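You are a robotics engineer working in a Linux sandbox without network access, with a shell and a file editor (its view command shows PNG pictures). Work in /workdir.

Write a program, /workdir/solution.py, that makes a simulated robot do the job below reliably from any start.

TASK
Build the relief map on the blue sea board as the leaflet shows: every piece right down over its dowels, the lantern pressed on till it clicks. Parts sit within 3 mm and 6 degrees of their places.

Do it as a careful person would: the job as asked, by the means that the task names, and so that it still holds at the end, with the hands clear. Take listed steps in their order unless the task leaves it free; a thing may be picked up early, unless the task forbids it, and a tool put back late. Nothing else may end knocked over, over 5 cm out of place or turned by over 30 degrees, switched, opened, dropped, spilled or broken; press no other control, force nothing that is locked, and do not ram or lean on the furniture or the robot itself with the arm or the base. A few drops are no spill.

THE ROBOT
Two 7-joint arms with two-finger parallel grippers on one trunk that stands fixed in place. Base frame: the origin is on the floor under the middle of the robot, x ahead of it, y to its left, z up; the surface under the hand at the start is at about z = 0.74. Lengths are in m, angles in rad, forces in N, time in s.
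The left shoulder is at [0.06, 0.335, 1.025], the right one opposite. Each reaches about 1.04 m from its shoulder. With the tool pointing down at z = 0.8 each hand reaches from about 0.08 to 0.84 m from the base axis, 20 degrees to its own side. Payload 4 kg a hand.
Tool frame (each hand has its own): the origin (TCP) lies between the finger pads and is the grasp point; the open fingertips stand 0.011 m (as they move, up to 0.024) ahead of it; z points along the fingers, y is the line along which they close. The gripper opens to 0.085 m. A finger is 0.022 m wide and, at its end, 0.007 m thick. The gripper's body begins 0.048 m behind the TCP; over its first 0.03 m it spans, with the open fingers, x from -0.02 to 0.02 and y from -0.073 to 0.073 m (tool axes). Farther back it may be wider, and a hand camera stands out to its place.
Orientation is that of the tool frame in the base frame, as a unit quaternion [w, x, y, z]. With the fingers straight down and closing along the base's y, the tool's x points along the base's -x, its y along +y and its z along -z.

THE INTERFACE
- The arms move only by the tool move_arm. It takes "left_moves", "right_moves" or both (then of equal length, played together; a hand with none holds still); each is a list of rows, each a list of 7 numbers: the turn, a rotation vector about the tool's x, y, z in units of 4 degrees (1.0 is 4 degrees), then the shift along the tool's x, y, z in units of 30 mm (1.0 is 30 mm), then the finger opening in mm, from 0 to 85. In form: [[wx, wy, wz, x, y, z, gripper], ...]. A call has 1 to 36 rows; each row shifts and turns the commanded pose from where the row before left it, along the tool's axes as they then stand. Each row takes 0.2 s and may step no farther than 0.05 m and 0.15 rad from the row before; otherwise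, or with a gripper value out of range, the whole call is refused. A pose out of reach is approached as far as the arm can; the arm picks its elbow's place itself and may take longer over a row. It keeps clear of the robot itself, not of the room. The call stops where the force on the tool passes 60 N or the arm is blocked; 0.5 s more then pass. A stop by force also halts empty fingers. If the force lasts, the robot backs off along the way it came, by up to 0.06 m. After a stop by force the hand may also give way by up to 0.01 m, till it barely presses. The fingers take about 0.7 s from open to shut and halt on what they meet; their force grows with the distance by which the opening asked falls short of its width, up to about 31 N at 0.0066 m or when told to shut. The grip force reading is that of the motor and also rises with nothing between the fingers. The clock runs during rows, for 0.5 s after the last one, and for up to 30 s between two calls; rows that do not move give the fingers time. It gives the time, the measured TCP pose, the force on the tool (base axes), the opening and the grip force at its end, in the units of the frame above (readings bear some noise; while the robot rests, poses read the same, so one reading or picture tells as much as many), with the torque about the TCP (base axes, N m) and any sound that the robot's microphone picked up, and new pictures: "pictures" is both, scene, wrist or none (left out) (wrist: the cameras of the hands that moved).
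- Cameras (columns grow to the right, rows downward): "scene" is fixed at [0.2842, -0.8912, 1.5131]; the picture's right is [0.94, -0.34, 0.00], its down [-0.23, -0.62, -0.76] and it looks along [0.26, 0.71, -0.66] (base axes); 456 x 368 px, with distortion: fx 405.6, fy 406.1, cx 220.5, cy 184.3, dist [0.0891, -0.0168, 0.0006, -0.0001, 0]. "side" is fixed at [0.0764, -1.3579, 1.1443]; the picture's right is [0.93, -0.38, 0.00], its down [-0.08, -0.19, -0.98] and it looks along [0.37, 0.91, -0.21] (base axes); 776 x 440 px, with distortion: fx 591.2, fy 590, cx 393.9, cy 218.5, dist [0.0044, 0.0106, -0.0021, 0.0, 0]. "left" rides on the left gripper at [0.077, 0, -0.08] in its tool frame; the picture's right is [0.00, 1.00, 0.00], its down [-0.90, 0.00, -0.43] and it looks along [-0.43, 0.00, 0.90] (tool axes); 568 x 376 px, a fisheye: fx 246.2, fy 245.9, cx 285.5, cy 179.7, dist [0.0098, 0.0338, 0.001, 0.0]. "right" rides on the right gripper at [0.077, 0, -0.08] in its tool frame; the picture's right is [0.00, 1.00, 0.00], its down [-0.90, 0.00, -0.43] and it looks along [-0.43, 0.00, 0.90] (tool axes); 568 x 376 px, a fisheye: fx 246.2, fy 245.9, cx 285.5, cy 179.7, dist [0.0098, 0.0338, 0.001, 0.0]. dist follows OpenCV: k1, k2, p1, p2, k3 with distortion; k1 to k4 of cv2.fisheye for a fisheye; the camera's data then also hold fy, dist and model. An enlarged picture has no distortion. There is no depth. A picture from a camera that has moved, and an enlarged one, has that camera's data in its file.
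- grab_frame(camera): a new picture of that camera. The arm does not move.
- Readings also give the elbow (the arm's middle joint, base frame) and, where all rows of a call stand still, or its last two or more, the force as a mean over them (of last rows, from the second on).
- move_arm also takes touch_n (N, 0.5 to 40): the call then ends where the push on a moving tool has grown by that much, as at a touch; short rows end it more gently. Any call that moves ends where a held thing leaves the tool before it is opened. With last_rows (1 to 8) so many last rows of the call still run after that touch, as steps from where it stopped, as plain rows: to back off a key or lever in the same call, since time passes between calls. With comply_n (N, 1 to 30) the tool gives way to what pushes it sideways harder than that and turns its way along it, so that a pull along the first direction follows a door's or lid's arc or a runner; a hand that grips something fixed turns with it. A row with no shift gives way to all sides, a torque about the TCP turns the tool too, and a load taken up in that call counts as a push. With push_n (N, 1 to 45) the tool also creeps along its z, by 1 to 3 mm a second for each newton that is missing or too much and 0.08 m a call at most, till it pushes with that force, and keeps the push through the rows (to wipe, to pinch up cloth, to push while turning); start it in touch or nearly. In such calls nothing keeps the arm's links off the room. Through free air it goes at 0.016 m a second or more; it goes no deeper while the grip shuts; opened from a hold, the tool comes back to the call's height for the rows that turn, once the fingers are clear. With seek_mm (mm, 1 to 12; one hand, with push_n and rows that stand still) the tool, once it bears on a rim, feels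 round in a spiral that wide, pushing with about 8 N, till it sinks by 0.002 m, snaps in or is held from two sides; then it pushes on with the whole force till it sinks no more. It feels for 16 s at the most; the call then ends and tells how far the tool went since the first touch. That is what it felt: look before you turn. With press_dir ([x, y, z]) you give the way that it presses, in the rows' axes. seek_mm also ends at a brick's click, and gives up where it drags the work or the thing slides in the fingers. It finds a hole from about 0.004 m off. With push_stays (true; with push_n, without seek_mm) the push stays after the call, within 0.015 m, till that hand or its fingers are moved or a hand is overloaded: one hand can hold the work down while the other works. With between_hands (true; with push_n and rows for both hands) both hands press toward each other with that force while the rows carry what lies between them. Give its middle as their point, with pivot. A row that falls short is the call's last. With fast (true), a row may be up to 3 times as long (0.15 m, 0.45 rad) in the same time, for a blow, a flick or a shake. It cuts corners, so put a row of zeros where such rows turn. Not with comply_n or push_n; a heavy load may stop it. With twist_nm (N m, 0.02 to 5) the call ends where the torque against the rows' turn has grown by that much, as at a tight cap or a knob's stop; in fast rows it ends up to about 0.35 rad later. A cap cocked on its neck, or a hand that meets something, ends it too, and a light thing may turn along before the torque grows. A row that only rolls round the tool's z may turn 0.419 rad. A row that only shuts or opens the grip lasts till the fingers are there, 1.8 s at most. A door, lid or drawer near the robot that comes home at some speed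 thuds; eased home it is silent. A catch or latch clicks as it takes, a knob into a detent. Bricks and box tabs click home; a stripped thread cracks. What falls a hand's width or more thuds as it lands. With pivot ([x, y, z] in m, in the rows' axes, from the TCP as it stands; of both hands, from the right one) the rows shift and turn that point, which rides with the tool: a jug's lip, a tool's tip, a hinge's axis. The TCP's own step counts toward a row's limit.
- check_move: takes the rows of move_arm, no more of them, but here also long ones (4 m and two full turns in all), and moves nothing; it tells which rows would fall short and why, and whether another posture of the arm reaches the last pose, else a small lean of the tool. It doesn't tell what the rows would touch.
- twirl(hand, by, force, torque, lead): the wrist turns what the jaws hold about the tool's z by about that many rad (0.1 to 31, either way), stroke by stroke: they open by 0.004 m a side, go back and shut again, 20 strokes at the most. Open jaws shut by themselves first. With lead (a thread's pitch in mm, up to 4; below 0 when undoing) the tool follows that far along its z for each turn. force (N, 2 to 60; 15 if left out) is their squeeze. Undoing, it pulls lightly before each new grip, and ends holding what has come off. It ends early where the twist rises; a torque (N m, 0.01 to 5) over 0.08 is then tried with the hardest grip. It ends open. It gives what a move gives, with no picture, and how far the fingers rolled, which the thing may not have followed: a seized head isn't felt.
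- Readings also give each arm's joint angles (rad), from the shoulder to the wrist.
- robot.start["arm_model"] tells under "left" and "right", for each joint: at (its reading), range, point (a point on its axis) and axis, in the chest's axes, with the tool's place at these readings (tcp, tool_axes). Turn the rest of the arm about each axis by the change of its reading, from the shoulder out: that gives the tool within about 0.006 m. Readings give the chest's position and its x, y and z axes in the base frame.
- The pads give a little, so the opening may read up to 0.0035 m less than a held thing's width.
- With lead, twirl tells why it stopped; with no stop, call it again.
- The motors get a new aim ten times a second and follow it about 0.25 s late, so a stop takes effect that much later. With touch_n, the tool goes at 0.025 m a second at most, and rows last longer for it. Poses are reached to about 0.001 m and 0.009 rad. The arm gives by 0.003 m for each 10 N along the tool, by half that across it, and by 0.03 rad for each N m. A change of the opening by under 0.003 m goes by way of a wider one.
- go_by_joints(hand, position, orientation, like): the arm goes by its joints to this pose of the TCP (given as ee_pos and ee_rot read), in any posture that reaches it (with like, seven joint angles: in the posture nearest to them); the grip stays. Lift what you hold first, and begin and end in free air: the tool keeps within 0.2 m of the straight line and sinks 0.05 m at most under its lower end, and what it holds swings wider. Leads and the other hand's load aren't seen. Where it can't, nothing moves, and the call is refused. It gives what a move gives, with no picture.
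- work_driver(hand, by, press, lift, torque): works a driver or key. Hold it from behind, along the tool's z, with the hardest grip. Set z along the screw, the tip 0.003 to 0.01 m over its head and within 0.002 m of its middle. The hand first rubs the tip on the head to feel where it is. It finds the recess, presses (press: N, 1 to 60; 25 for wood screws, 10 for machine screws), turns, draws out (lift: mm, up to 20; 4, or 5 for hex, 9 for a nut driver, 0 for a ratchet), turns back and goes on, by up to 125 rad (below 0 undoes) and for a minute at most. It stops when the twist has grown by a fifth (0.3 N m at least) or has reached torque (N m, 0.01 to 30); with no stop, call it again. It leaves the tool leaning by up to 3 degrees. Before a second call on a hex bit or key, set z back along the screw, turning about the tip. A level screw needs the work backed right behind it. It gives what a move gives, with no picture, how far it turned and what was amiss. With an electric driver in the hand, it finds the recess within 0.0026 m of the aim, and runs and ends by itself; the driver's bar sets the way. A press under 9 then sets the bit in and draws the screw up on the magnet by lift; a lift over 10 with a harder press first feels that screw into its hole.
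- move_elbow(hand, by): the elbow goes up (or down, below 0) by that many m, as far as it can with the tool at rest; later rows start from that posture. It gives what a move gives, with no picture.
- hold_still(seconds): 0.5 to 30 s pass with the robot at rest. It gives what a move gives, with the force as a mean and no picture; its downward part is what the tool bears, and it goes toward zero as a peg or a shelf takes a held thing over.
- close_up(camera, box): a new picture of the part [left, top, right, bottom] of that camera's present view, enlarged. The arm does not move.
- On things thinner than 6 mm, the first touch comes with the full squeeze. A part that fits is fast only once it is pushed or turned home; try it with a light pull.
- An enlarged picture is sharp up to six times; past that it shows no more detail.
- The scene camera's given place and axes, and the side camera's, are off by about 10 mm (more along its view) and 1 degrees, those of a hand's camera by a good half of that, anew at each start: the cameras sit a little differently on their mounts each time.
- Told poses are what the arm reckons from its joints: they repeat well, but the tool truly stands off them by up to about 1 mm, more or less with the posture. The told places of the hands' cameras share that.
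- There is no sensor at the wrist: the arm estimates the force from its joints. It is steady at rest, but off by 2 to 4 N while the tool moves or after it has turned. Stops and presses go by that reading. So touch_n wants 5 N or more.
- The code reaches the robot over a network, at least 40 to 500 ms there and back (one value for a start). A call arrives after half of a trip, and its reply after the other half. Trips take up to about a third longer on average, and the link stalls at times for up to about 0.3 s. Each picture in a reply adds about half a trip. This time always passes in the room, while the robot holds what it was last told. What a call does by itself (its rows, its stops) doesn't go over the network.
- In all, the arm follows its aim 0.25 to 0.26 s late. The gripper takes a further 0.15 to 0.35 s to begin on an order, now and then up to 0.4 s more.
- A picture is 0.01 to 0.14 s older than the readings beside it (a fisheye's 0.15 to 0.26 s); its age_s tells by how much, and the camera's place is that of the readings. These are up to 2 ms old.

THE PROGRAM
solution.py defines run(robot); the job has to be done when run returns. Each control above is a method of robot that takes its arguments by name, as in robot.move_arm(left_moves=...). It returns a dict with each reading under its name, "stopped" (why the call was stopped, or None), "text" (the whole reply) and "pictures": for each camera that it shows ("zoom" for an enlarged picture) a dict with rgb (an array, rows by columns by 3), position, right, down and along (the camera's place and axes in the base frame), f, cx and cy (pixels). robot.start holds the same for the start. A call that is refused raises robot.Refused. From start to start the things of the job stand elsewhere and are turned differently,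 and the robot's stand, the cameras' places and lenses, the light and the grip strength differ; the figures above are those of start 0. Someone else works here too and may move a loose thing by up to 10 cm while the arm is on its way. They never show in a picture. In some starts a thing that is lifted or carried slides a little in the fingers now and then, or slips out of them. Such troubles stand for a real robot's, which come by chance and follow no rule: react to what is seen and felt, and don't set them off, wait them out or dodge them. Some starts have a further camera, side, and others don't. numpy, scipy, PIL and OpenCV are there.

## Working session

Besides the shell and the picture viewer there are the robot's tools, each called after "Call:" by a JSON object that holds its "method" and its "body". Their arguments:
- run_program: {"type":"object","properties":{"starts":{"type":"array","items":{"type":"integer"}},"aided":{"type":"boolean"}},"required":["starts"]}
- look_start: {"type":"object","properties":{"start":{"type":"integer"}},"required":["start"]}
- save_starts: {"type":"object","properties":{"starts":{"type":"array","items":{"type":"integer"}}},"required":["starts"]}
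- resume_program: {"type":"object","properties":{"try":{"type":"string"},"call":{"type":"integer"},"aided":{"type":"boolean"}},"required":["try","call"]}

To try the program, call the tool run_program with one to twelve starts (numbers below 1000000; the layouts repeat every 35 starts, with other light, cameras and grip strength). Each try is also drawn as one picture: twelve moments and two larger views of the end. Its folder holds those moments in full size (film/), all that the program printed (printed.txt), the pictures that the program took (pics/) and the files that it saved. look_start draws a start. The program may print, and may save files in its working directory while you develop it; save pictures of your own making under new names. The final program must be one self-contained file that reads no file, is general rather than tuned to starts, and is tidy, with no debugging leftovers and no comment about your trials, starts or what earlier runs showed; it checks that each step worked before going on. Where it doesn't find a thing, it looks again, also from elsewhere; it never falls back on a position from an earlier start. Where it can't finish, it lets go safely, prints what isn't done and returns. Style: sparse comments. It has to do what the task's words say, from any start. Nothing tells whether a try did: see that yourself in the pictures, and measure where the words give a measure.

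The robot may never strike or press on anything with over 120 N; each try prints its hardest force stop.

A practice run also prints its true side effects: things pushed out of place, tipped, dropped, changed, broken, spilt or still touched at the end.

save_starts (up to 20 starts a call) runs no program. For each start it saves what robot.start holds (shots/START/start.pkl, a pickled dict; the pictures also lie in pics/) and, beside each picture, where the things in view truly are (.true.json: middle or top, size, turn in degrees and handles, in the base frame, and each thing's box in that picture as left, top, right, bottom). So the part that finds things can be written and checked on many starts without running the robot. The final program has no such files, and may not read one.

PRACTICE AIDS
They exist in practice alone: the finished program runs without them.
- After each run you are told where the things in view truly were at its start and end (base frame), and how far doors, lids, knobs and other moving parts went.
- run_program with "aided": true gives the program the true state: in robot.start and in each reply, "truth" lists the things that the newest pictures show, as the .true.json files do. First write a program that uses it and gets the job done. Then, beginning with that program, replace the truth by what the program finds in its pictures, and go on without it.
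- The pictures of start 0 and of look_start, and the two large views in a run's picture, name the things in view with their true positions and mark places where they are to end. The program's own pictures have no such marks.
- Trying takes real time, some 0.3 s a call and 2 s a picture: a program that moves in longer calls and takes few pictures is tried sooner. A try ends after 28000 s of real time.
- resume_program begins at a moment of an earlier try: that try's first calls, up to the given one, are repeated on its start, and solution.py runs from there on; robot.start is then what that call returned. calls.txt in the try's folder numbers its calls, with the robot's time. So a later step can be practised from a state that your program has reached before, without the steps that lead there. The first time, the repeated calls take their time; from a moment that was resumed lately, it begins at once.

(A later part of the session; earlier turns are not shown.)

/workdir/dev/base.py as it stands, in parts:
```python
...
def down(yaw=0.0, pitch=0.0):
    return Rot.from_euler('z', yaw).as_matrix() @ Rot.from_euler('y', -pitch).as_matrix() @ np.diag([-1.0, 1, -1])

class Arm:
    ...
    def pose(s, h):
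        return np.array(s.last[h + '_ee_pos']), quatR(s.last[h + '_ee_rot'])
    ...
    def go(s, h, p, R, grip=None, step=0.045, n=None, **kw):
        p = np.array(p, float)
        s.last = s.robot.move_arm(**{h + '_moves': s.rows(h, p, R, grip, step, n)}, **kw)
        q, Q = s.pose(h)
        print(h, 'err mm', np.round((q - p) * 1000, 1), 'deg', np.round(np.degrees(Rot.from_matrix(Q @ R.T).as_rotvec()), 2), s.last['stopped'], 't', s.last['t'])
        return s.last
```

Call:
{"method": "run_program", "body": {"starts": [0], "aided": true}}

```text
start 0: the program ran to its end; ended at 9 s after 9 calls; force stops 0; side effects: none; picture: runs/003_start0/film.png
truly, at the start (base frame, m): long beach layer middle [0.644, 0.208, 0.746], turned 177.0 degrees; middle beach layer middle [0.585, 0.438, 0.746], turned 63.0 degrees; short beach layer middle [0.373, -0.355, 0.746], turned 88.0 degrees; long grass layer middle [0.795, 0.468, 0.746], turned 179.0 degrees; short grass layer middle [0.641, -0.338, 0.746], turned -136.0 degrees; rock layer middle [0.864, -0.283, 0.746], turned 156.0 degrees; long hill layer middle [0.727, 0.314, 0.746], turned -14.0 degrees; short hill layer middle [0.681, -0.536, 0.746], turned 134.0 degrees; snow layer middle [0.446, 0.334, 0.746], turned 121.0 degrees; model tree middle [0.746, -0.34, 0.762], turned -118.0 degrees; model tree middle [0.436, -0.136, 0.762], turned -172.0 degrees; model tree middle [0.536, -0.257, 0.762], turned 169.0 degrees; model tree middle [0.492, -0.399, 0.762], turned -3.0 degrees; castle tower middle [0.754, -0.416, 0.761], turned -34.0 degrees; model lighthouse middle [0.37, -0.136, 0.768], turned 30.0 degrees; model bridge middle [0.69, -0.235, 0.751], turned -31.0 degrees
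truly, at the end (base frame, m): long beach layer middle [0.644, 0.208, 0.746], turned 177.0 degrees; middle beach layer middle [0.585, 0.438, 0.746], turned 63.0 degrees; short beach layer middle [0.373, -0.355, 0.746], turned 88.0 degrees; long grass layer middle [0.795, 0.468, 0.746], turned 179.0 degrees; short grass layer middle [0.641, -0.338, 0.746], turned -136.0 degrees; rock layer middle [0.864, -0.283, 0.746], turned 156.0 degrees; long hill layer middle [0.727, 0.314, 0.746], turned -14.0 degrees; short hill layer middle [0.681, -0.536, 0.746], turned 134.0 degrees; snow layer middle [0.446, 0.334, 0.746], turned 121.0 degrees; model tree middle [0.746, -0.34, 0.762], turned -118.0 degrees; model tree middle [0.436, -0.136, 0.762], turned -172.0 degrees; model tree middle [0.536, -0.257, 0.762], turned 169.0 degrees; model tree middle [0.492, -0.399, 0.762], turned -3.0 degrees; castle tower middle [0.754, -0.416, 0.761], turned -34.0 degrees; model lighthouse middle [0.37, -0.136, 0.768], turned 30.0 degrees; model bridge middle [0.69, -0.235, 0.751], turned -31.0 degrees
 -0.338, 0.746], 'size': [0.083, 0.044, 0.012], 'yaw': -136.0, 'tilt': 0, 'foot_top_z': [0.74, 0.752]}, {'name': 'rock layer', 'centre': [0.864, -0.283, 0.746], 'size': [0.059, 0.035, 0.012], 'yaw': 156.0, 'tilt': 0, 'foot_top_z': [0.74, 0.752]}, {'name': 'long hill layer', 'centre': [0.727, 0.314, 0.746], 'size': [0.108, 0.041, 0.012], 'yaw': -14.0, 'tilt': 0, 'foot_top_z': [0.74, 0.752]}, {'name': 'short hill layer', 'centre': [0.681, -0.536, 0.746], 'size': [0.064, 0.034, 0.012], 'yaw': 134.0, 'tilt': 0, 'foot_top_z': [0.74, 0.752]}, {'name': 'snow layer', 'centre': [0.446, 0.334, 0.746], 'size': [0.078, 0.034, 0.012], 'yaw': 121.0, 'tilt': 0, 'foot_top_z': [0.74, 0.752]}, {'name': 'model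 tree', 'centre': [0.746, -0.34, 0.762], 'size': [0.025, 0.025, 0.044], 'yaw': -118.0, 'tilt': 0, 'foot_top_z': [0.74, 0.784]}, {'name': 'model tree', 'centre': [0.436, -0.136, 0.762], 'size': [0.025, 0.025, 0.044], 'yaw': -172.0, 'tilt': 0, 'foot_top_z': [0.74, 0.784]}, {'name': 'model tree', 'centre': [0.536, -0.257, 0.762], 'size': [0.025, 0.025, 0.044], 'yaw': 169.0, 'tilt': 0, 'foot_top_z': [0.74, 0.784]}, {'name': 'model tree', 'centre': [0.492, -0.399, 0.762], 'size': [0.025, 0.025, 0.044], 'yaw': -3.0, 'tilt': 0, 'foot_top_z': [0.74, 0.784]}, {'name': 'castle tower', 'centre': [0.754, -0.416, 0.761], 'size': [0.027, 0.027, 0.042], 'yaw': -34.0, 'tilt': 0, 'foot_top_z': [0.74, 0.782]}, {'name': 'model lighthouse', 'centre': [0.37, -0.136, 0.768], 'size': [0.026, 0.026, 0.057], 'yaw': 30.0, 'tilt': 0, 'foot_top_z': [0.74, 0.797]}, {'name': 'model bridge', 'centre': [0.69, -0.235, 0.751], 'size': [0.11, 0.02, 0.022], 'yaw': -31.0, 'tilt': 0, 'foot_top_z': [0.74, 0.762]}]
left err mm [-0.9  0.1  0.8] deg [-0.11 -0.11 -0.11] None t 2.3
right err mm [0.3 0.7 0. ] deg [-0.08 -0.17 -0.24] None t 4.8
taken
2.72 times; it has an f, cx and cy of its own
{'position': array([ 0.5051, -0.019 ,  1.1364]), 'right': array([ 2.4e-03,  1.0e+00, -5.0e-04]), 'down': array([ 0.7587, -0.0015,  0.6516]), 'along': array([ 0.6516, -0.0019, -0.7587]), 'f': 669.9, 'cx': 285.5, 'cy': 365.8, 'age_s': 0.213, 'rgb': (568, 568, 3)}
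2.60 times; it has an f, cx and cy of its own
{'position': array([ 0.5051, -0.019 ,  1.1365]), 'right': array([ 2.3e-03,  1.0e+00, -5.0e-04]), 'down': array([ 0.7587, -0.0014,  0.6515]), 'along': array([ 0.6515, -0.0019, -0.7587]), 'f': 639.9, 'cx': 285.4, 'cy': 94.5, 'age_s': 0.196, 'rgb': (568, 568, 3)}
right err mm [-1.   0.3  0.1] deg [0.   0.34 0.34] None t 7.6
```

```bash
cd /workdir; ls -R runs/003_start0; cat runs/003_start0/calls.txt; cat runs/003_start0/pics/*zoom*.json
```

```text
runs/003_start0:
calls.txt
film
film.png
log.pkl
pics
printed.txt
solution.py

runs/003_start0/film:
00_0s.png
01_0s.png
02_0s.png
03_5s.png
04_5s.png
05_5s.png
06_5s.png
07_5s.png
08_5s.png
09_9s.png
10_9s.png
11_9s.png

runs/003_start0/pics:
000_left.json
000_left.png
000_right.json
000_right.png
000_scene.json
000_scene.png
000_side.json
000_side.png
003_right.json
003_right.png
005_zoom.json
005_zoom.png
006_zoom.json
006_zoom.png
008_right.json
008_right.png
009_zoom.json
009_zoom.png
010_zoom.json
010_zoom.png
1 2.3 s move_arm
2 4.8 s move_arm
3 5.1 s grab_frame
4 5.5 s close_up
5 5.8 s close_up
6 7.6 s move_arm
7 7.8 s grab_frame
8 8.2 s close_up
9 8.6 s close_up
{"position": [0.5051, -0.019, 1.1364], "right": [0.0024, 1.0, -0.0005], "down": [0.7587, -0.0015, 0.6516], "along": [0.6516, -0.0019, -0.7587], "f": 669.9, "cx": 285.5, "cy": 365.8, "age_s": 0.213}{"position": [0.5051, -0.019, 1.1365], "right": [0.0023, 1.0, -0.0005], "down": [0.7587, -0.0014, 0.6515], "along": [0.6515, -0.0019, -0.7587], "f": 639.9, "cx": 285.4, "cy": 94.5, "age_s": 0.196}{"position": [0.5429, -0.02, 1.0098], "right": [-0.0066, 1.0, -0.0011], "down": [0.9046, 0.0064, 0.4262], "along": [0.4262, 0.0018, -0.9046], "f": 399.8, "cx": 285.0, "cy": 315.3, "age_s": 0.212}{"position": [0.0764, -1.3579, 1.1443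], "right": [0.927, -0.375, 0.0], "down": [-0.0788, -0.1947, -0.9777], "along": [0.3666, 0.9063, -0.2101], "f": 2009.0, "cx": 10.6, "cy": 300.8, "age_s": 0.124}
```

View /workdir/runs/003_start0/film.png

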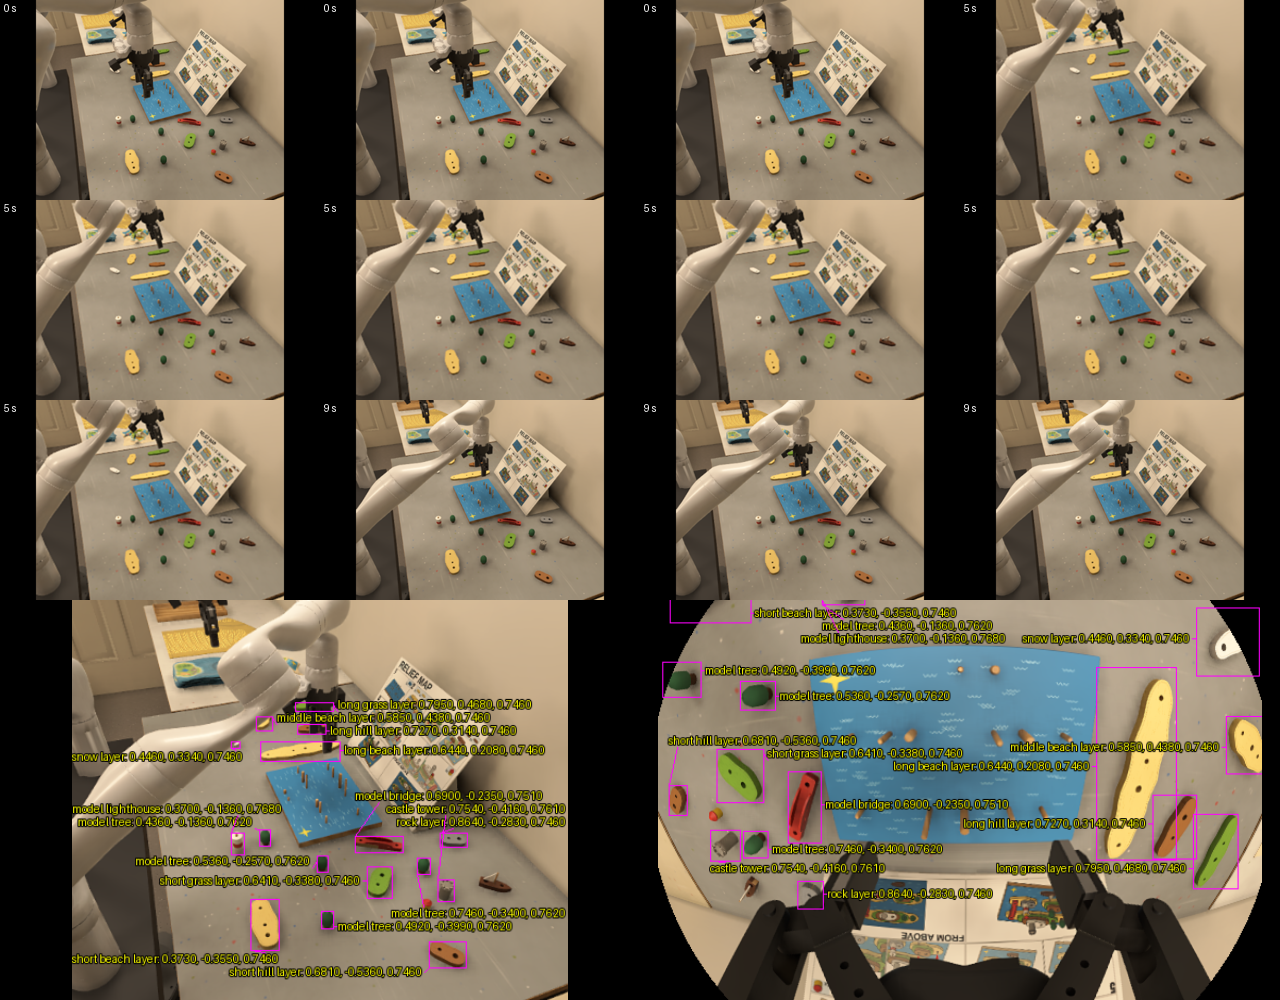

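```bash
cd /workdir/runs/003_start0/pics; python3 -c "
import cv2,numpy as np
a=[cv2.imread(f) for f in ['005_zoom.png','006_zoom.png','009_zoom.png','010_zoom.png']]
print([x.shape for x in a])
a[0]=a[0][::-1,::-1];a[1]=a[1][::-1,::-1]
a[3]=cv2.resize(a[3],(568,568))
cv2.imwrite('/workdir/v/a.png',np.vstack([np.hstack(a[:2]),np.hstack(a[2:])]))"
```

```text
[(568, 568, 3), (568, 568, 3), (568, 568, 3), (443, 776, 3)]
```

View /workdir/v/a.png

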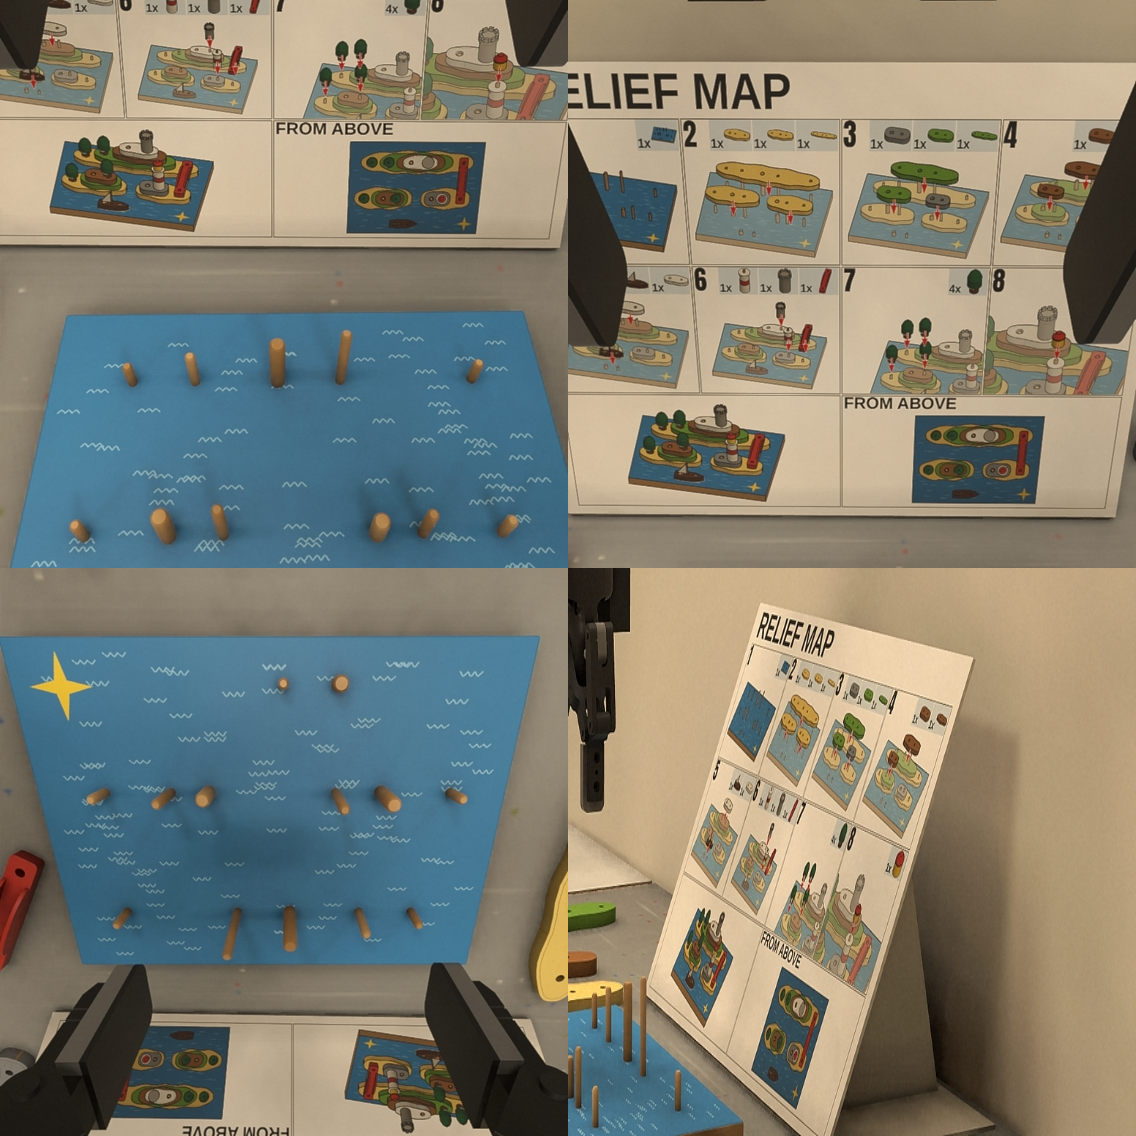

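```bash
cd /workdir; cat >> dev/base.py <<'E'

def project(cam, P):
    d = np.atleast_2d(P) - cam['position']
    x, y, z = d @ cam['right'], d @ cam['down'], d @ cam['along']
    if cam.get('model') == 'fisheye':
        r = np.hypot(x, y) + 1e-12; th = np.arctan2(r, z); k = cam['dist']
        s = th * (1 + k[0] * th**2 + k[1] * th**4 + k[2] * th**6 + k[3] * th**8) / r
        x, y = x * s, y * s
    else:
        x, y = x / z, y / z
        if cam.get('model') == 'radial':
            k = cam['dist']; r2 = x * x + y * y; s = 1 + k[0] * r2 + k[1] * r2**2 + k[4] * r2**3
            x, y = x * s + 2 * k[2] * x * y + k[3] * (r2 + 2 * x * x), y * s + k[2] * (r2 + 2 * y * y) + 2 * k[3] * x * y
    return np.stack([cam['cx'] + cam['f'] * x, cam['cy'] + cam.get('fy', cam['f']) * y], -1)

def zoom_at(robot, cam, name, P, half):
    u, v = project(cam, P)[0]
    return robot.close_up(camera=name, box=[int(u - half), int(v - half), int(u + half), int(v + half)])['pictures']['zoom']
E
cat dev/base.py > solution.py; cat >> solution.py <<'E'

def run(robot):
    A = Arm(robot)
    log = {}
    A.go('left', [0.45, 0.40, 1.05], down())
    A.go('right', [0.52, -0.02, 1.08], down(0, np.radians(15)))
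    r = robot.grab_frame(camera='right'); log['a'] = r['pictures']['right']
    for i, box in enumerate([[215, 160, 295, 240], [270, 160, 350, 240], [215, 205, 295, 285], [270, 205, 350, 285]]):
        r = robot.close_up(camera='right', box=box); log['z%d' % i] = r['pictures']['zoom']
    A.go('right', [0.70, -0.02, 0.98], down(0, np.radians(25)))
    r = robot.grab_frame(camera='right'); log['b'] = r['pictures']['right']
    for i, box in enumerate([[170, 60, 290, 180], [280, 60, 400, 180], [170, 150, 290, 270], [280, 150, 400, 270]]):
        r = robot.close_up(camera='right', box=box); log['y%d' % i] = r['pictures']['zoom']
    A.go('right', [0.55, -0.3, 1.0], down())
    # small parts from the side
    for k, (p, pitch, tg) in enumerate([([0.62, -0.42, 0.86], 25, [[0.754, -0.416, 0.76], [0.70, -0.43, 0.75], [0.85, -0.45, 0.75], [0.746, -0.34, 0.76]]),
                                    ([0.78, -0.42, 0.88], 0, [[0.754, -0.416, 0.76], [0.70, -0.43, 0.75], [0.85, -0.45, 0.75], [0.746, -0.34, 0.76]]),
                                    ([0.72, -0.24, 0.88], 0, [[0.69, -0.235, 0.75]]),
                                    ([0.42, -0.14, 0.90], 0, [[0.37, -0.136, 0.78], [0.436, -0.136, 0.76]])]):
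        A.go('right', p, down(0, np.radians(pitch)))
        cam = robot.grab_frame(camera='right')['pictures']['right']; log['c%d' % k] = cam
        for j, t in enumerate(tg):
            log['c%d_%d' % (k, j)] = zoom_at(robot, cam, 'right', t, 45 if k != 2 else 70)
    cam = robot.grab_frame(camera='side')['pictures']['side']
    for j, t in enumerate([[0.40, -0.136, 0.77], [0.69, -0.235, 0.75], [0.73, -0.42, 0.76], [0.85, -0.45, 0.75]]):
        log['s%d' % j] = zoom_at(robot, cam, 'side', t, 35)
    pickle.dump(log, open('log.pkl', 'wb'))
E
```

```text
(no output)
```

Call:
{"method": "run_program", "body": {"starts": [0]}}

```text
start 0: the program ran to its end; ended at 28 s after 38 calls; force stops 0; side effects: none; picture: runs/004_start0/film.png
truly, at the start (base frame, m): long beach layer middle [0.644, 0.208, 0.746], turned 177.0 degrees; middle beach layer middle [0.585, 0.438, 0.746], turned 63.0 degrees; short beach layer middle [0.373, -0.355, 0.746], turned 88.0 degrees; long grass layer middle [0.795, 0.468, 0.746], turned 179.0 degrees; short grass layer middle [0.641, -0.338, 0.746], turned -136.0 degrees; rock layer middle [0.864, -0.283, 0.746], turned 156.0 degrees; long hill layer middle [0.727, 0.314, 0.746], turned -14.0 degrees; short hill layer middle [0.681, -0.536, 0.746], turned 134.0 degrees; snow layer middle [0.446, 0.334, 0.746], turned 121.0 degrees; model tree middle [0.746, -0.34, 0.762], turned -118.0 degrees; model tree middle [0.436, -0.136, 0.762], turned -172.0 degrees; model tree middle [0.536, -0.257, 0.762], turned 169.0 degrees; model tree middle [0.492, -0.399, 0.762], turned -3.0 degrees; castle tower middle [0.754, -0.416, 0.761], turned -34.0 degrees; model lighthouse middle [0.37, -0.136, 0.768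], turned 30.0 degrees; model bridge middle [0.69, -0.235, 0.751], turned -31.0 degrees
truly, at the end (base frame, m): long beach layer middle [0.644, 0.208, 0.746], turned 177.0 degrees; middle beach layer middle [0.585, 0.438, 0.746], turned 63.0 degrees; short beach layer middle [0.373, -0.355, 0.746], turned 88.0 degrees; long grass layer middle [0.795, 0.468, 0.746], turned 179.0 degrees; short grass layer middle [0.641, -0.338, 0.746], turned -136.0 degrees; rock layer middle [0.864, -0.283, 0.746], turned 156.0 degrees; long hill layer middle [0.727, 0.314, 0.746], turned -14.0 degrees; short hill layer middle [0.681, -0.536, 0.746], turned 134.0 degrees; snow layer middle [0.446, 0.334, 0.746], turned 121.0 degrees; model tree middle [0.746, -0.34, 0.762], turned -118.0 degrees; model tree middle [0.436, -0.136, 0.762], turned -172.0 degrees; model tree middle [0.536, -0.257, 0.762], turned 169.0 degrees; model tree middle [0.492, -0.399, 0.762], turned -3.0 degrees; castle tower middle [0.754, -0.416, 0.761], turned -34.0 degrees; model lighthouse middle [0.37, -0.136, 0.768], turned 30.0 degrees; model bridge middle [0.69, -0.235, 0.751], turned -31.0 degrees
left err mm [-0.9  0.1  0.8] deg [-0.11 -0.11 -0.11] None t 2.3
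right err mm [0.1 0.1 0.3] deg [-0.11  0.18 -0.01] None t 4.5
right err mm [ 1.1 -0.1  0.1] deg [ 0.02  0.04 -0.11] None t 8.1
right err mm [-0.7  0.  -0.9] deg [ 0.11 -0.34  0.23] None t 12.2
right err mm [-0.6 -0.2 -1.1] deg [ 0.14  0.29 -0.09] None t 13.9
right err mm [-12.8  -0.8  -1. ] deg [ 0.   -1.95  0.11] None t 18.1
right err mm [ 1.2  0.5 -0.3] deg [-0.23 -0.23 -0.34] None t 21.6
right err mm [-1.6 -1.1  0.5] deg [-0.11 -0.23  0.23] None t 24.9
```

```bash
cd /workdir; cat > dev/mont.py <<'E'
import pickle,cv2,numpy as np
def mont(ims, cols, size=None, out='/workdir/v/a.png', labels=None):
    o=[]
    for i,im in enumerate(ims):
        if size: im=cv2.resize(im,size,interpolation=cv2.INTER_AREA if im.shape[1]>size[0] else cv2.INTER_CUBIC)
        im=np.ascontiguousarray(im[...,::-1]) if im.ndim==3 else cv2.cvtColor(im,cv2.COLOR_GRAY2BGR)
        if labels: cv2.putText(im,str(labels[i]),(3,14),0,0.45,(0,255,255),1)
        o.append(im)
    while len(o)%cols: o.append(o[0]*0)
    cv2.imwrite(out,np.vstack([np.hstack(o[i:i+cols]) for i in range(0,len(o),cols)]))
E
cd dev; python3 -c "
from mont import *
L=pickle.load(open('../runs/004_start0/log.pkl','rb'))
mont([L[k]['rgb'][::-1,::-1] for k in ['z3','z2','z1','z0']],2,(700,700))
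mont([L[k]['rgb'][::-1,::-1] for k in ['y3','y2','y1','y0']],2,(700,700),'/workdir/v/b.png')
mont([L[k]['rgb'][::-1,::-1] for k in L if k[0]=='c' and '_' in k]+[L['s%d'%j]['rgb'][:,166:610] for j in range(4)],5,(360,360),'/workdir/v/c.png')
"
```

```text
(no output)
```

View /workdir/v/b.png

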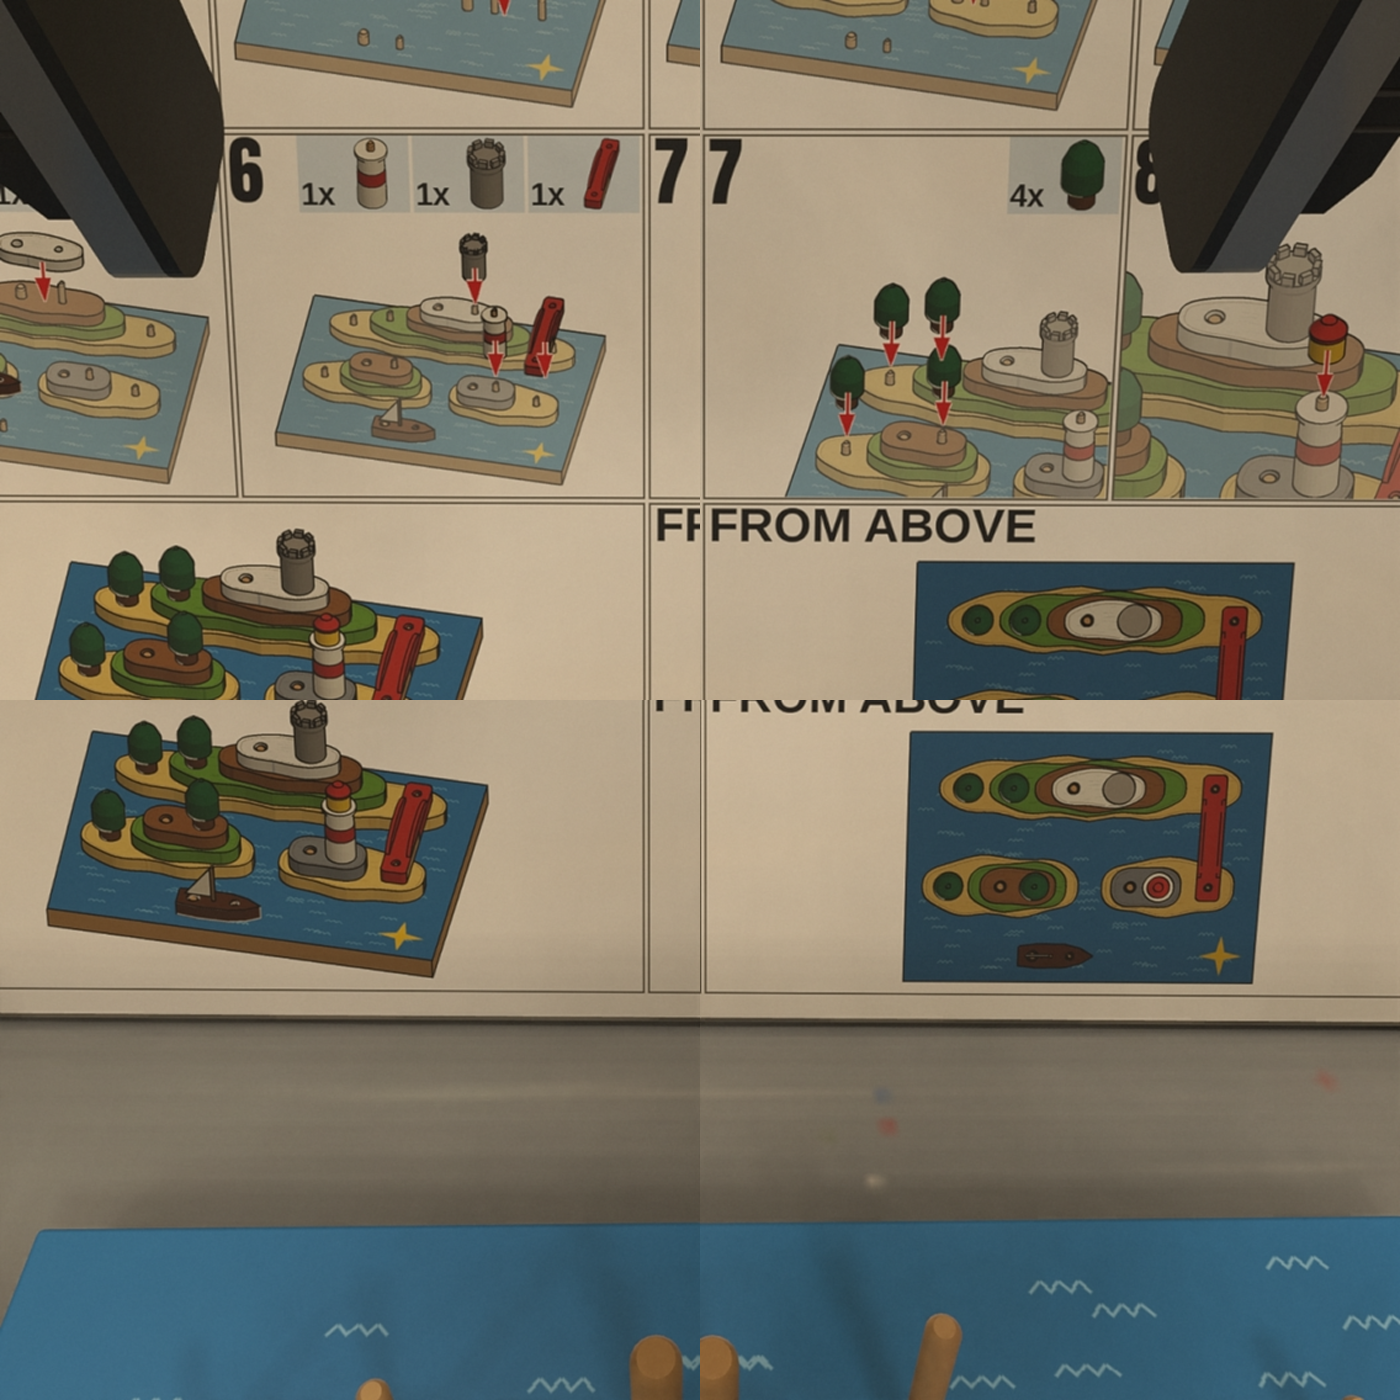

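View /workdir/v/c.png

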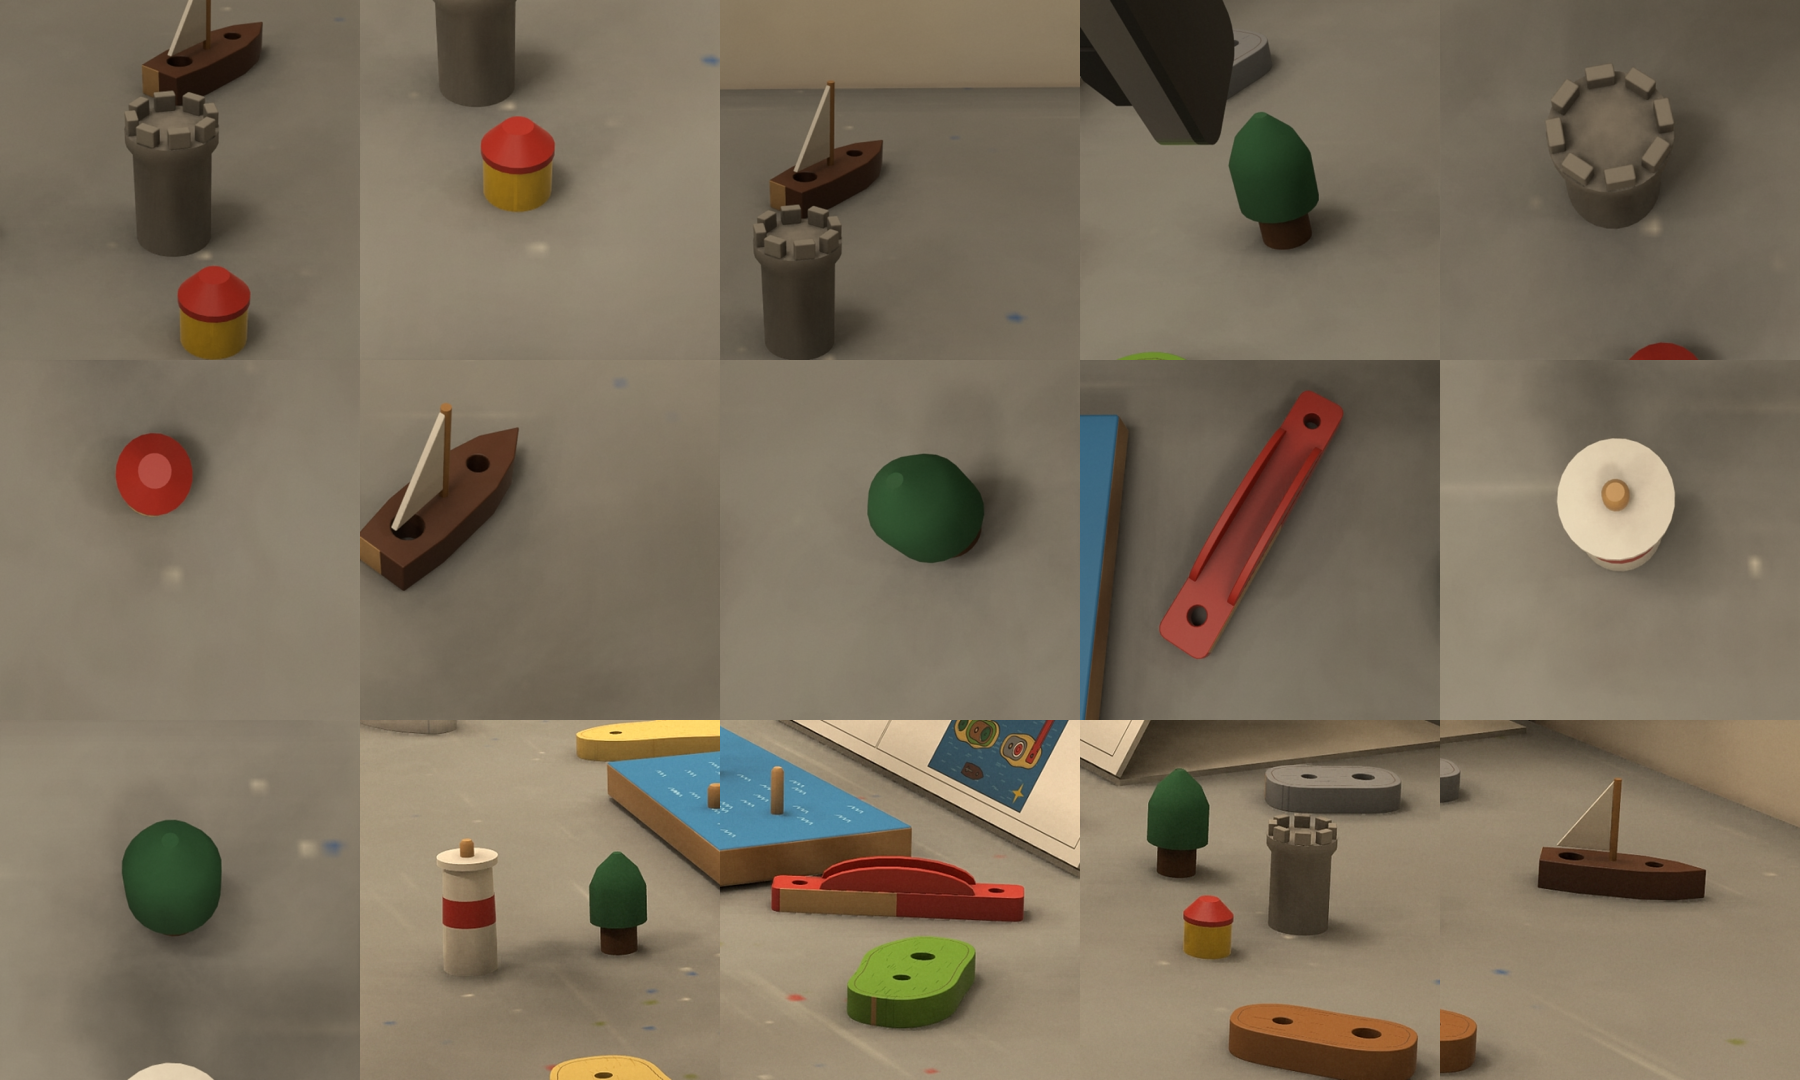

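```bash
cd /workdir/dev; cat > ov2.py <<'E'
import pickle, json, glob
from base import *
from mont import *
tiles=[]
allp={}
for s in range(35):
    d=pickle.load(open(f'../shots/{s}/start.pkl','rb'))
    res=0.002
    xs=np.arange(1.05,0.25,-res); ys=np.arange(0.75,-0.75,-res)
    X,Y=np.meshgrid(xs,ys,indexing='ij')
    P=np.stack([X,Y,X*0+0.756],-1).reshape(-1,3)
    m=np.zeros(X.shape,np.uint8)
    for c in ['left','right','scene']:
        cam=d['pictures'][c]
        uv=project(cam,P).reshape(*X.shape,2).astype(np.float32)
        im=cv2.remap(cam['rgb'],uv[...,0],uv[...,1],cv2.INTER_LINEAR).astype(float)
        m+=((im[...,2]>im[...,0]*1.4+5)&(im[...,1]>im[...,0]*1.2)&(abs(Y)<0.35)&(X<0.8)).astype(np.uint8)*(2 if c!='scene' else 1)
    mm=cv2.morphologyEx((m>=1).astype(np.uint8),cv2.MORPH_OPEN,np.ones((7,7)))
    cs,_=cv2.findContours(mm,cv2.RETR_EXTERNAL,cv2.CHAIN_APPROX_NONE)
    c=max(cs,key=cv2.contourArea); (u,v),(w,h),a=cv2.minAreaRect(c)
    a=(a+45)%90-45
    T={}
    for f in glob.glob(f'../shots/{s}/pics/*.true.json'):
        for t in json.load(open(f))['things']: T[(t['name'],tuple(t['centre']))]=t
    far=[]
    for t in T.values():
        x,y,_=t['centre']; dd=min(np.hypot(x-.06,y-.335),np.hypot(x-.06,y+.335))
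        allp.setdefault(t['name'],[]).append((x,y,dd))
        ang=np.degrees(np.arctan2(y-np.sign(y)*.335,x-.06))
        if dd>0.72: far.append('%s %.2f/%d'%(t['name'].replace(' layer','').replace('model ',''),dd,(t['yaw']-ang+90)%180-90))
    print(s,'board %.3f %.3f  %.3f %.3f  yaw %.0f'%(1.05-v*res,0.75-u*res,max(w,h)*res,min(w,h)*res,-a),'ztab',min(t['foot_top_z'][0] for t in T.values()),'; '.join(far))
for k,v in allp.items():
    v=np.array(v); print(k,v.min(0).round(2),v.max(0).round(2))
E
python3 ov2.py
```

```text
0 board 0.618 -0.043  0.322 0.224  yaw -0 ztab 0.74 long grass 0.75/-11; rock 0.81/-27
1 board 0.615 0.170  0.300 0.226  yaw -0 ztab 0.74 long hill 0.82/28; tree 0.80/57; bridge 0.81/-14
2 board 0.680 0.018  0.320 0.240  yaw -0 ztab 0.74 long hill 0.86/47; lighthouse 0.79/-41; bridge 0.74/-72
3 board 0.658 0.034  0.332 0.240  yaw -0 ztab 0.74 long grass 0.72/-3; long hill 0.82/-9; tree 0.78/-54; lighthouse 0.76/-73; bridge 0.73/-55
4 board 0.606 0.052  0.336 0.236  yaw -0 ztab 0.74 short beach 0.76/-25; rock 0.84/3; long hill 0.80/-10
5 board 0.671 0.113  0.314 0.238  yaw -0 ztab 0.74 middle beach 0.75/-24; long grass 0.80/-7; rock 0.73/63; bridge 0.82/-34
6 board 0.610 0.157  0.318 0.223  yaw 0 ztab 0.74 rock 0.72/-64; short hill 0.83/70
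7 board 0.624 -0.027  0.320 0.230  yaw 0 ztab 0.74 tree 0.82/-76; castle tower 0.74/23
8 board 0.615 0.125  0.314 0.234  yaw -0 ztab 0.74 long hill 0.83/-63; short hill 0.80/6; bridge 0.78/-11
9 board 0.620 0.016  0.316 0.220  yaw -0 ztab 0.74 rock 0.78/-71; long hill 0.80/-54; tree 0.84/-29; lighthouse 0.72/54
10 board 0.611 0.177  0.346 0.222  yaw -0 ztab 0.74 long grass 0.82/-41; lighthouse 0.82/-28
11 board 0.636 0.024  0.328 0.264  yaw -0 ztab 0.74 lighthouse 0.82/-77
12 board 0.614 0.066  0.304 0.224  yaw -0 ztab 0.74 rock 0.81/70; long hill 0.74/-10
13 board 0.670 -0.034  0.312 0.252  yaw -0 ztab 0.74 rock 0.82/-69; long hill 0.73/70; tree 0.75/6; lighthouse 0.72/48
14 board 0.664 -0.030  0.308 0.252  yaw -0 ztab 0.74 middle beach 0.79/20; short grass 0.83/80
15 board 0.666 0.032  0.336 0.236  yaw -0 ztab 0.74 short grass 0.73/29; long hill 0.83/71; tree 0.81/38; tree 0.83/-28
16 board 0.619 0.121  0.310 0.222  yaw -0 ztab 0.74 rock 0.76/29; long hill 0.84/77
17 board 0.617 0.023  0.310 0.226  yaw -0 ztab 0.74 snow 0.80/-25; tree 0.87/24
18 board 0.612 0.170  0.308 0.228  yaw -0 ztab 0.74 long hill 0.79/-78; short hill 0.76/70; bridge 0.86/81
19 board 0.664 0.127  0.310 0.244  yaw -0 ztab 0.74 rock 0.88/57; long hill 0.85/-78; tree 0.79/-60; castle tower 0.73/-66
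20 board 0.613 0.067  0.312 0.245  yaw -0 ztab 0.74 long hill 0.82/-33; tree 0.86/-32
21 board 0.617 0.073  0.318 0.234  yaw -0 ztab 0.74 long hill 0.74/34; tree 0.76/-29; tree 0.77/55; bridge 0.76/-4
22 board 0.670 0.130  0.327 0.231  yaw -1 ztab 0.74 tree 0.77/61; castle tower 0.90/52
23 board 0.612 0.060  0.316 0.268  yaw -0 ztab 0.74 tree 0.72/-21; tree 0.73/-14; bridge 0.75/-17
24 board 0.672 0.114  0.308 0.220  yaw -0 ztab 0.74 short beach 0.81/2; long grass 0.74/-9; long hill 0.82/47; castle tower 0.77/-75; bridge 0.85/73
25 board 0.608 0.168  0.312 0.232  yaw -0 ztab 0.74 long hill 0.74/75; short hill 0.78/-25
26 board 0.677 -0.034  0.336 0.238  yaw -0 ztab 0.74 long grass 0.84/-72; tree 0.76/58; bridge 0.84/-37
27 board 0.622 0.017  0.308 0.227  yaw 1 ztab 0.74 rock 0.84/-17; long hill 0.80/33
28 board 0.615 0.065  0.298 0.242  yaw -0 ztab 0.74 rock 0.85/75; tree 0.72/-2
29 board 0.616 -0.019  0.334 0.240  yaw -0 ztab 0.74 
30 board 0.620 -0.027  0.310 0.220  yaw -0 ztab 0.74 middle beach 0.75/-40; rock 0.79/17
31 board 0.622 0.077  0.306 0.240  yaw -0 ztab 0.74 long hill 0.73/89; short hill 0.83/0
32 board 0.626 0.041  0.342 0.244  yaw -0 ztab 0.74 long hill 0.81/75
33 board 0.659 0.145  0.366 0.226  yaw -0 ztab 0.74 long hill 0.88/30; tree 0.77/-29; tree 0.90/-38
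34 board 0.615 0.120  0.308 0.254  yaw -0 ztab 0.74 long hill 0.72/43; tree 0.86/-6; tree 0.80/-57; tree 0.79/8
long beach layer [0.4  0.05 0.37] [0.72 0.59 0.66]
middle beach layer [0.31 0.13 0.25] [0.85 0.64 0.79]
short beach layer [ 0.32 -0.47  0.29] [0.85 0.18 0.81]
long grass layer [0.44 0.26 0.43] [0.89 0.53 0.84]
short grass layer [ 0.36 -0.49  0.3 ] [0.88 0.2  0.83]
rock layer [ 0.35 -0.54  0.33] [ 0.9  -0.07  0.88]
long hill layer [0.37 0.22 0.31] [0.93 0.59 0.88]
short hill layer [ 0.37 -0.57  0.36] [0.89 0.14 0.83]
snow layer [0.34 0.05 0.28] [0.86 0.65 0.8 ]
model tree [ 0.33 -0.57  0.28] [0.94 0.02 0.9 ]
castle tower [ 0.33 -0.6   0.28] [0.94 0.12 0.9 ]
model lighthouse [ 0.33 -0.53  0.29] [ 0.88 -0.05  0.82]
model bridge [ 0.39 -0.44  0.43] [0.91 0.06 0.86]
```

```bash
cd /workdir; cat dev/base.py > solution.py; cat >> solution.py <<'E'

def run(robot):
    A = Arm(robot)
    log = []
    def st(h, tag):
        r = A.last; print(tag, r[h + '_ee_pos'], np.round(np.degrees(Rot.from_matrix(A.pose(h)[1] @ RR.T).as_rotvec()), 2), r[h + '_wrist_force'], r[h + '_joint angles'], r[h + '_elbow'], r['t'])
    def snap(h, zoom=True):
        r = robot.grab_frame(camera=h); cam = r['pictures'][h]
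        e = dict(h=h, cam=cam, p=A.last[h + '_ee_pos'], q=A.last[h + '_ee_rot'], w=A.last[h + '_grip_width'], j=A.last[h + '_joint angles'], keys=list(r))
        if zoom: e['zoom'] = robot.close_up(camera=h, box=[150, 30, 420, 270])['pictures']['zoom']
        log.append(e)
    A.go('right', [0.40, -0.40, 1.05], down())
    RR = down(np.pi / 2, np.radians(-30))
    A.go('left', [0.62, 0.05, 0.90], RR); st('left', 'at')
    print(A.last['text'])
    for i in range(3):
        A.last = robot.move_arm(left_moves=[[0, 0, 0, 0, 0, 0, 85]]); st('left', 'zero')
    for i in range(6):
        A.last = robot.move_arm(left_moves=[[0, 0, 0, 0, 0.01, 0, 85]]); st('left', '+.3')
    for i in range(6):
        A.last = robot.move_arm(left_moves=[[0, 0, 0, 0, -0.01, 0, 85]]); st('left', '-.3')
    for i in range(4):
        A.go('left', [0.62, 0.05, 0.90], RR); st('left', 'again')
    for i in range(6):
        A.go('left', [0.62, 0.05, 0.895 - 0.005 * i], RR); st('left', 'dn')
    print(robot.check_move(left_moves=[[0, 0, 0, 0, -8, 0, 85], [0, 0, 30, 0, 0, 0, 85]]))
    print(robot.check_move(left_moves=[[0, 0, -40, 0, 0, 0, 85], [0, 0, -40, 0, 0, 0, 85]]))
    print(robot.check_move(left_moves=[[0, 0, 0, 0, 1, 0, 85]]))
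    B = np.array([0.618, 0.157, 0.76])
    for h, sg in (('left', 1), ('right', -1)):
        for yaw, pitch, d, off in [(90, -30, .20, (0, 0)), (90, -30, .16, (0.04, 0.07)), (90, 0, .22, (0, 0)), (135, -15, .25, (0, 0)), (180, -25, .22, (0, 0)), (180, -35, .16, (0.02, -0.06)), (135, 0, .3, (0, 0)), (45, 0, .25, (0, 0)), (0, 0, .25, (0, 0)), (0, 15, .25, (0, 0)), (0, -15, .2, (-.03, 0)), (0, 0, .35, (0, 0))]:
            if h == 'right': pitch = pitch if yaw != 90 else -35; off = (off[0] - 0.05, off[1] - 0.08)
            RR = down(sg * np.radians(yaw), np.radians(pitch))
            view = RR @ np.array([-0.3, 0, 0.954])
            p = B + [off[0], off[1], 0] - d * view - RR @ np.array([0.077, 0, -0.08])
            p[2] = max(p[2], 0.86)
            A.go(h, p, RR); st(h, str((yaw, pitch))); snap(h)
        for g in (60, 40, 20, 0, 85):
            A.last = robot.move_arm(**{h + '_moves': [[0, 0, 0, 0, 0, 0, g]]}); print(g, A.last[h + '_grip_width'], A.last[h + '_grip_force'], A.last['t']); snap(h)
        A.go(h, [0.35, 0.45 * sg, 1.05], down())
    pickle.dump(log, open('log.pkl', 'wb'))
E
```

```text
(no output)
```

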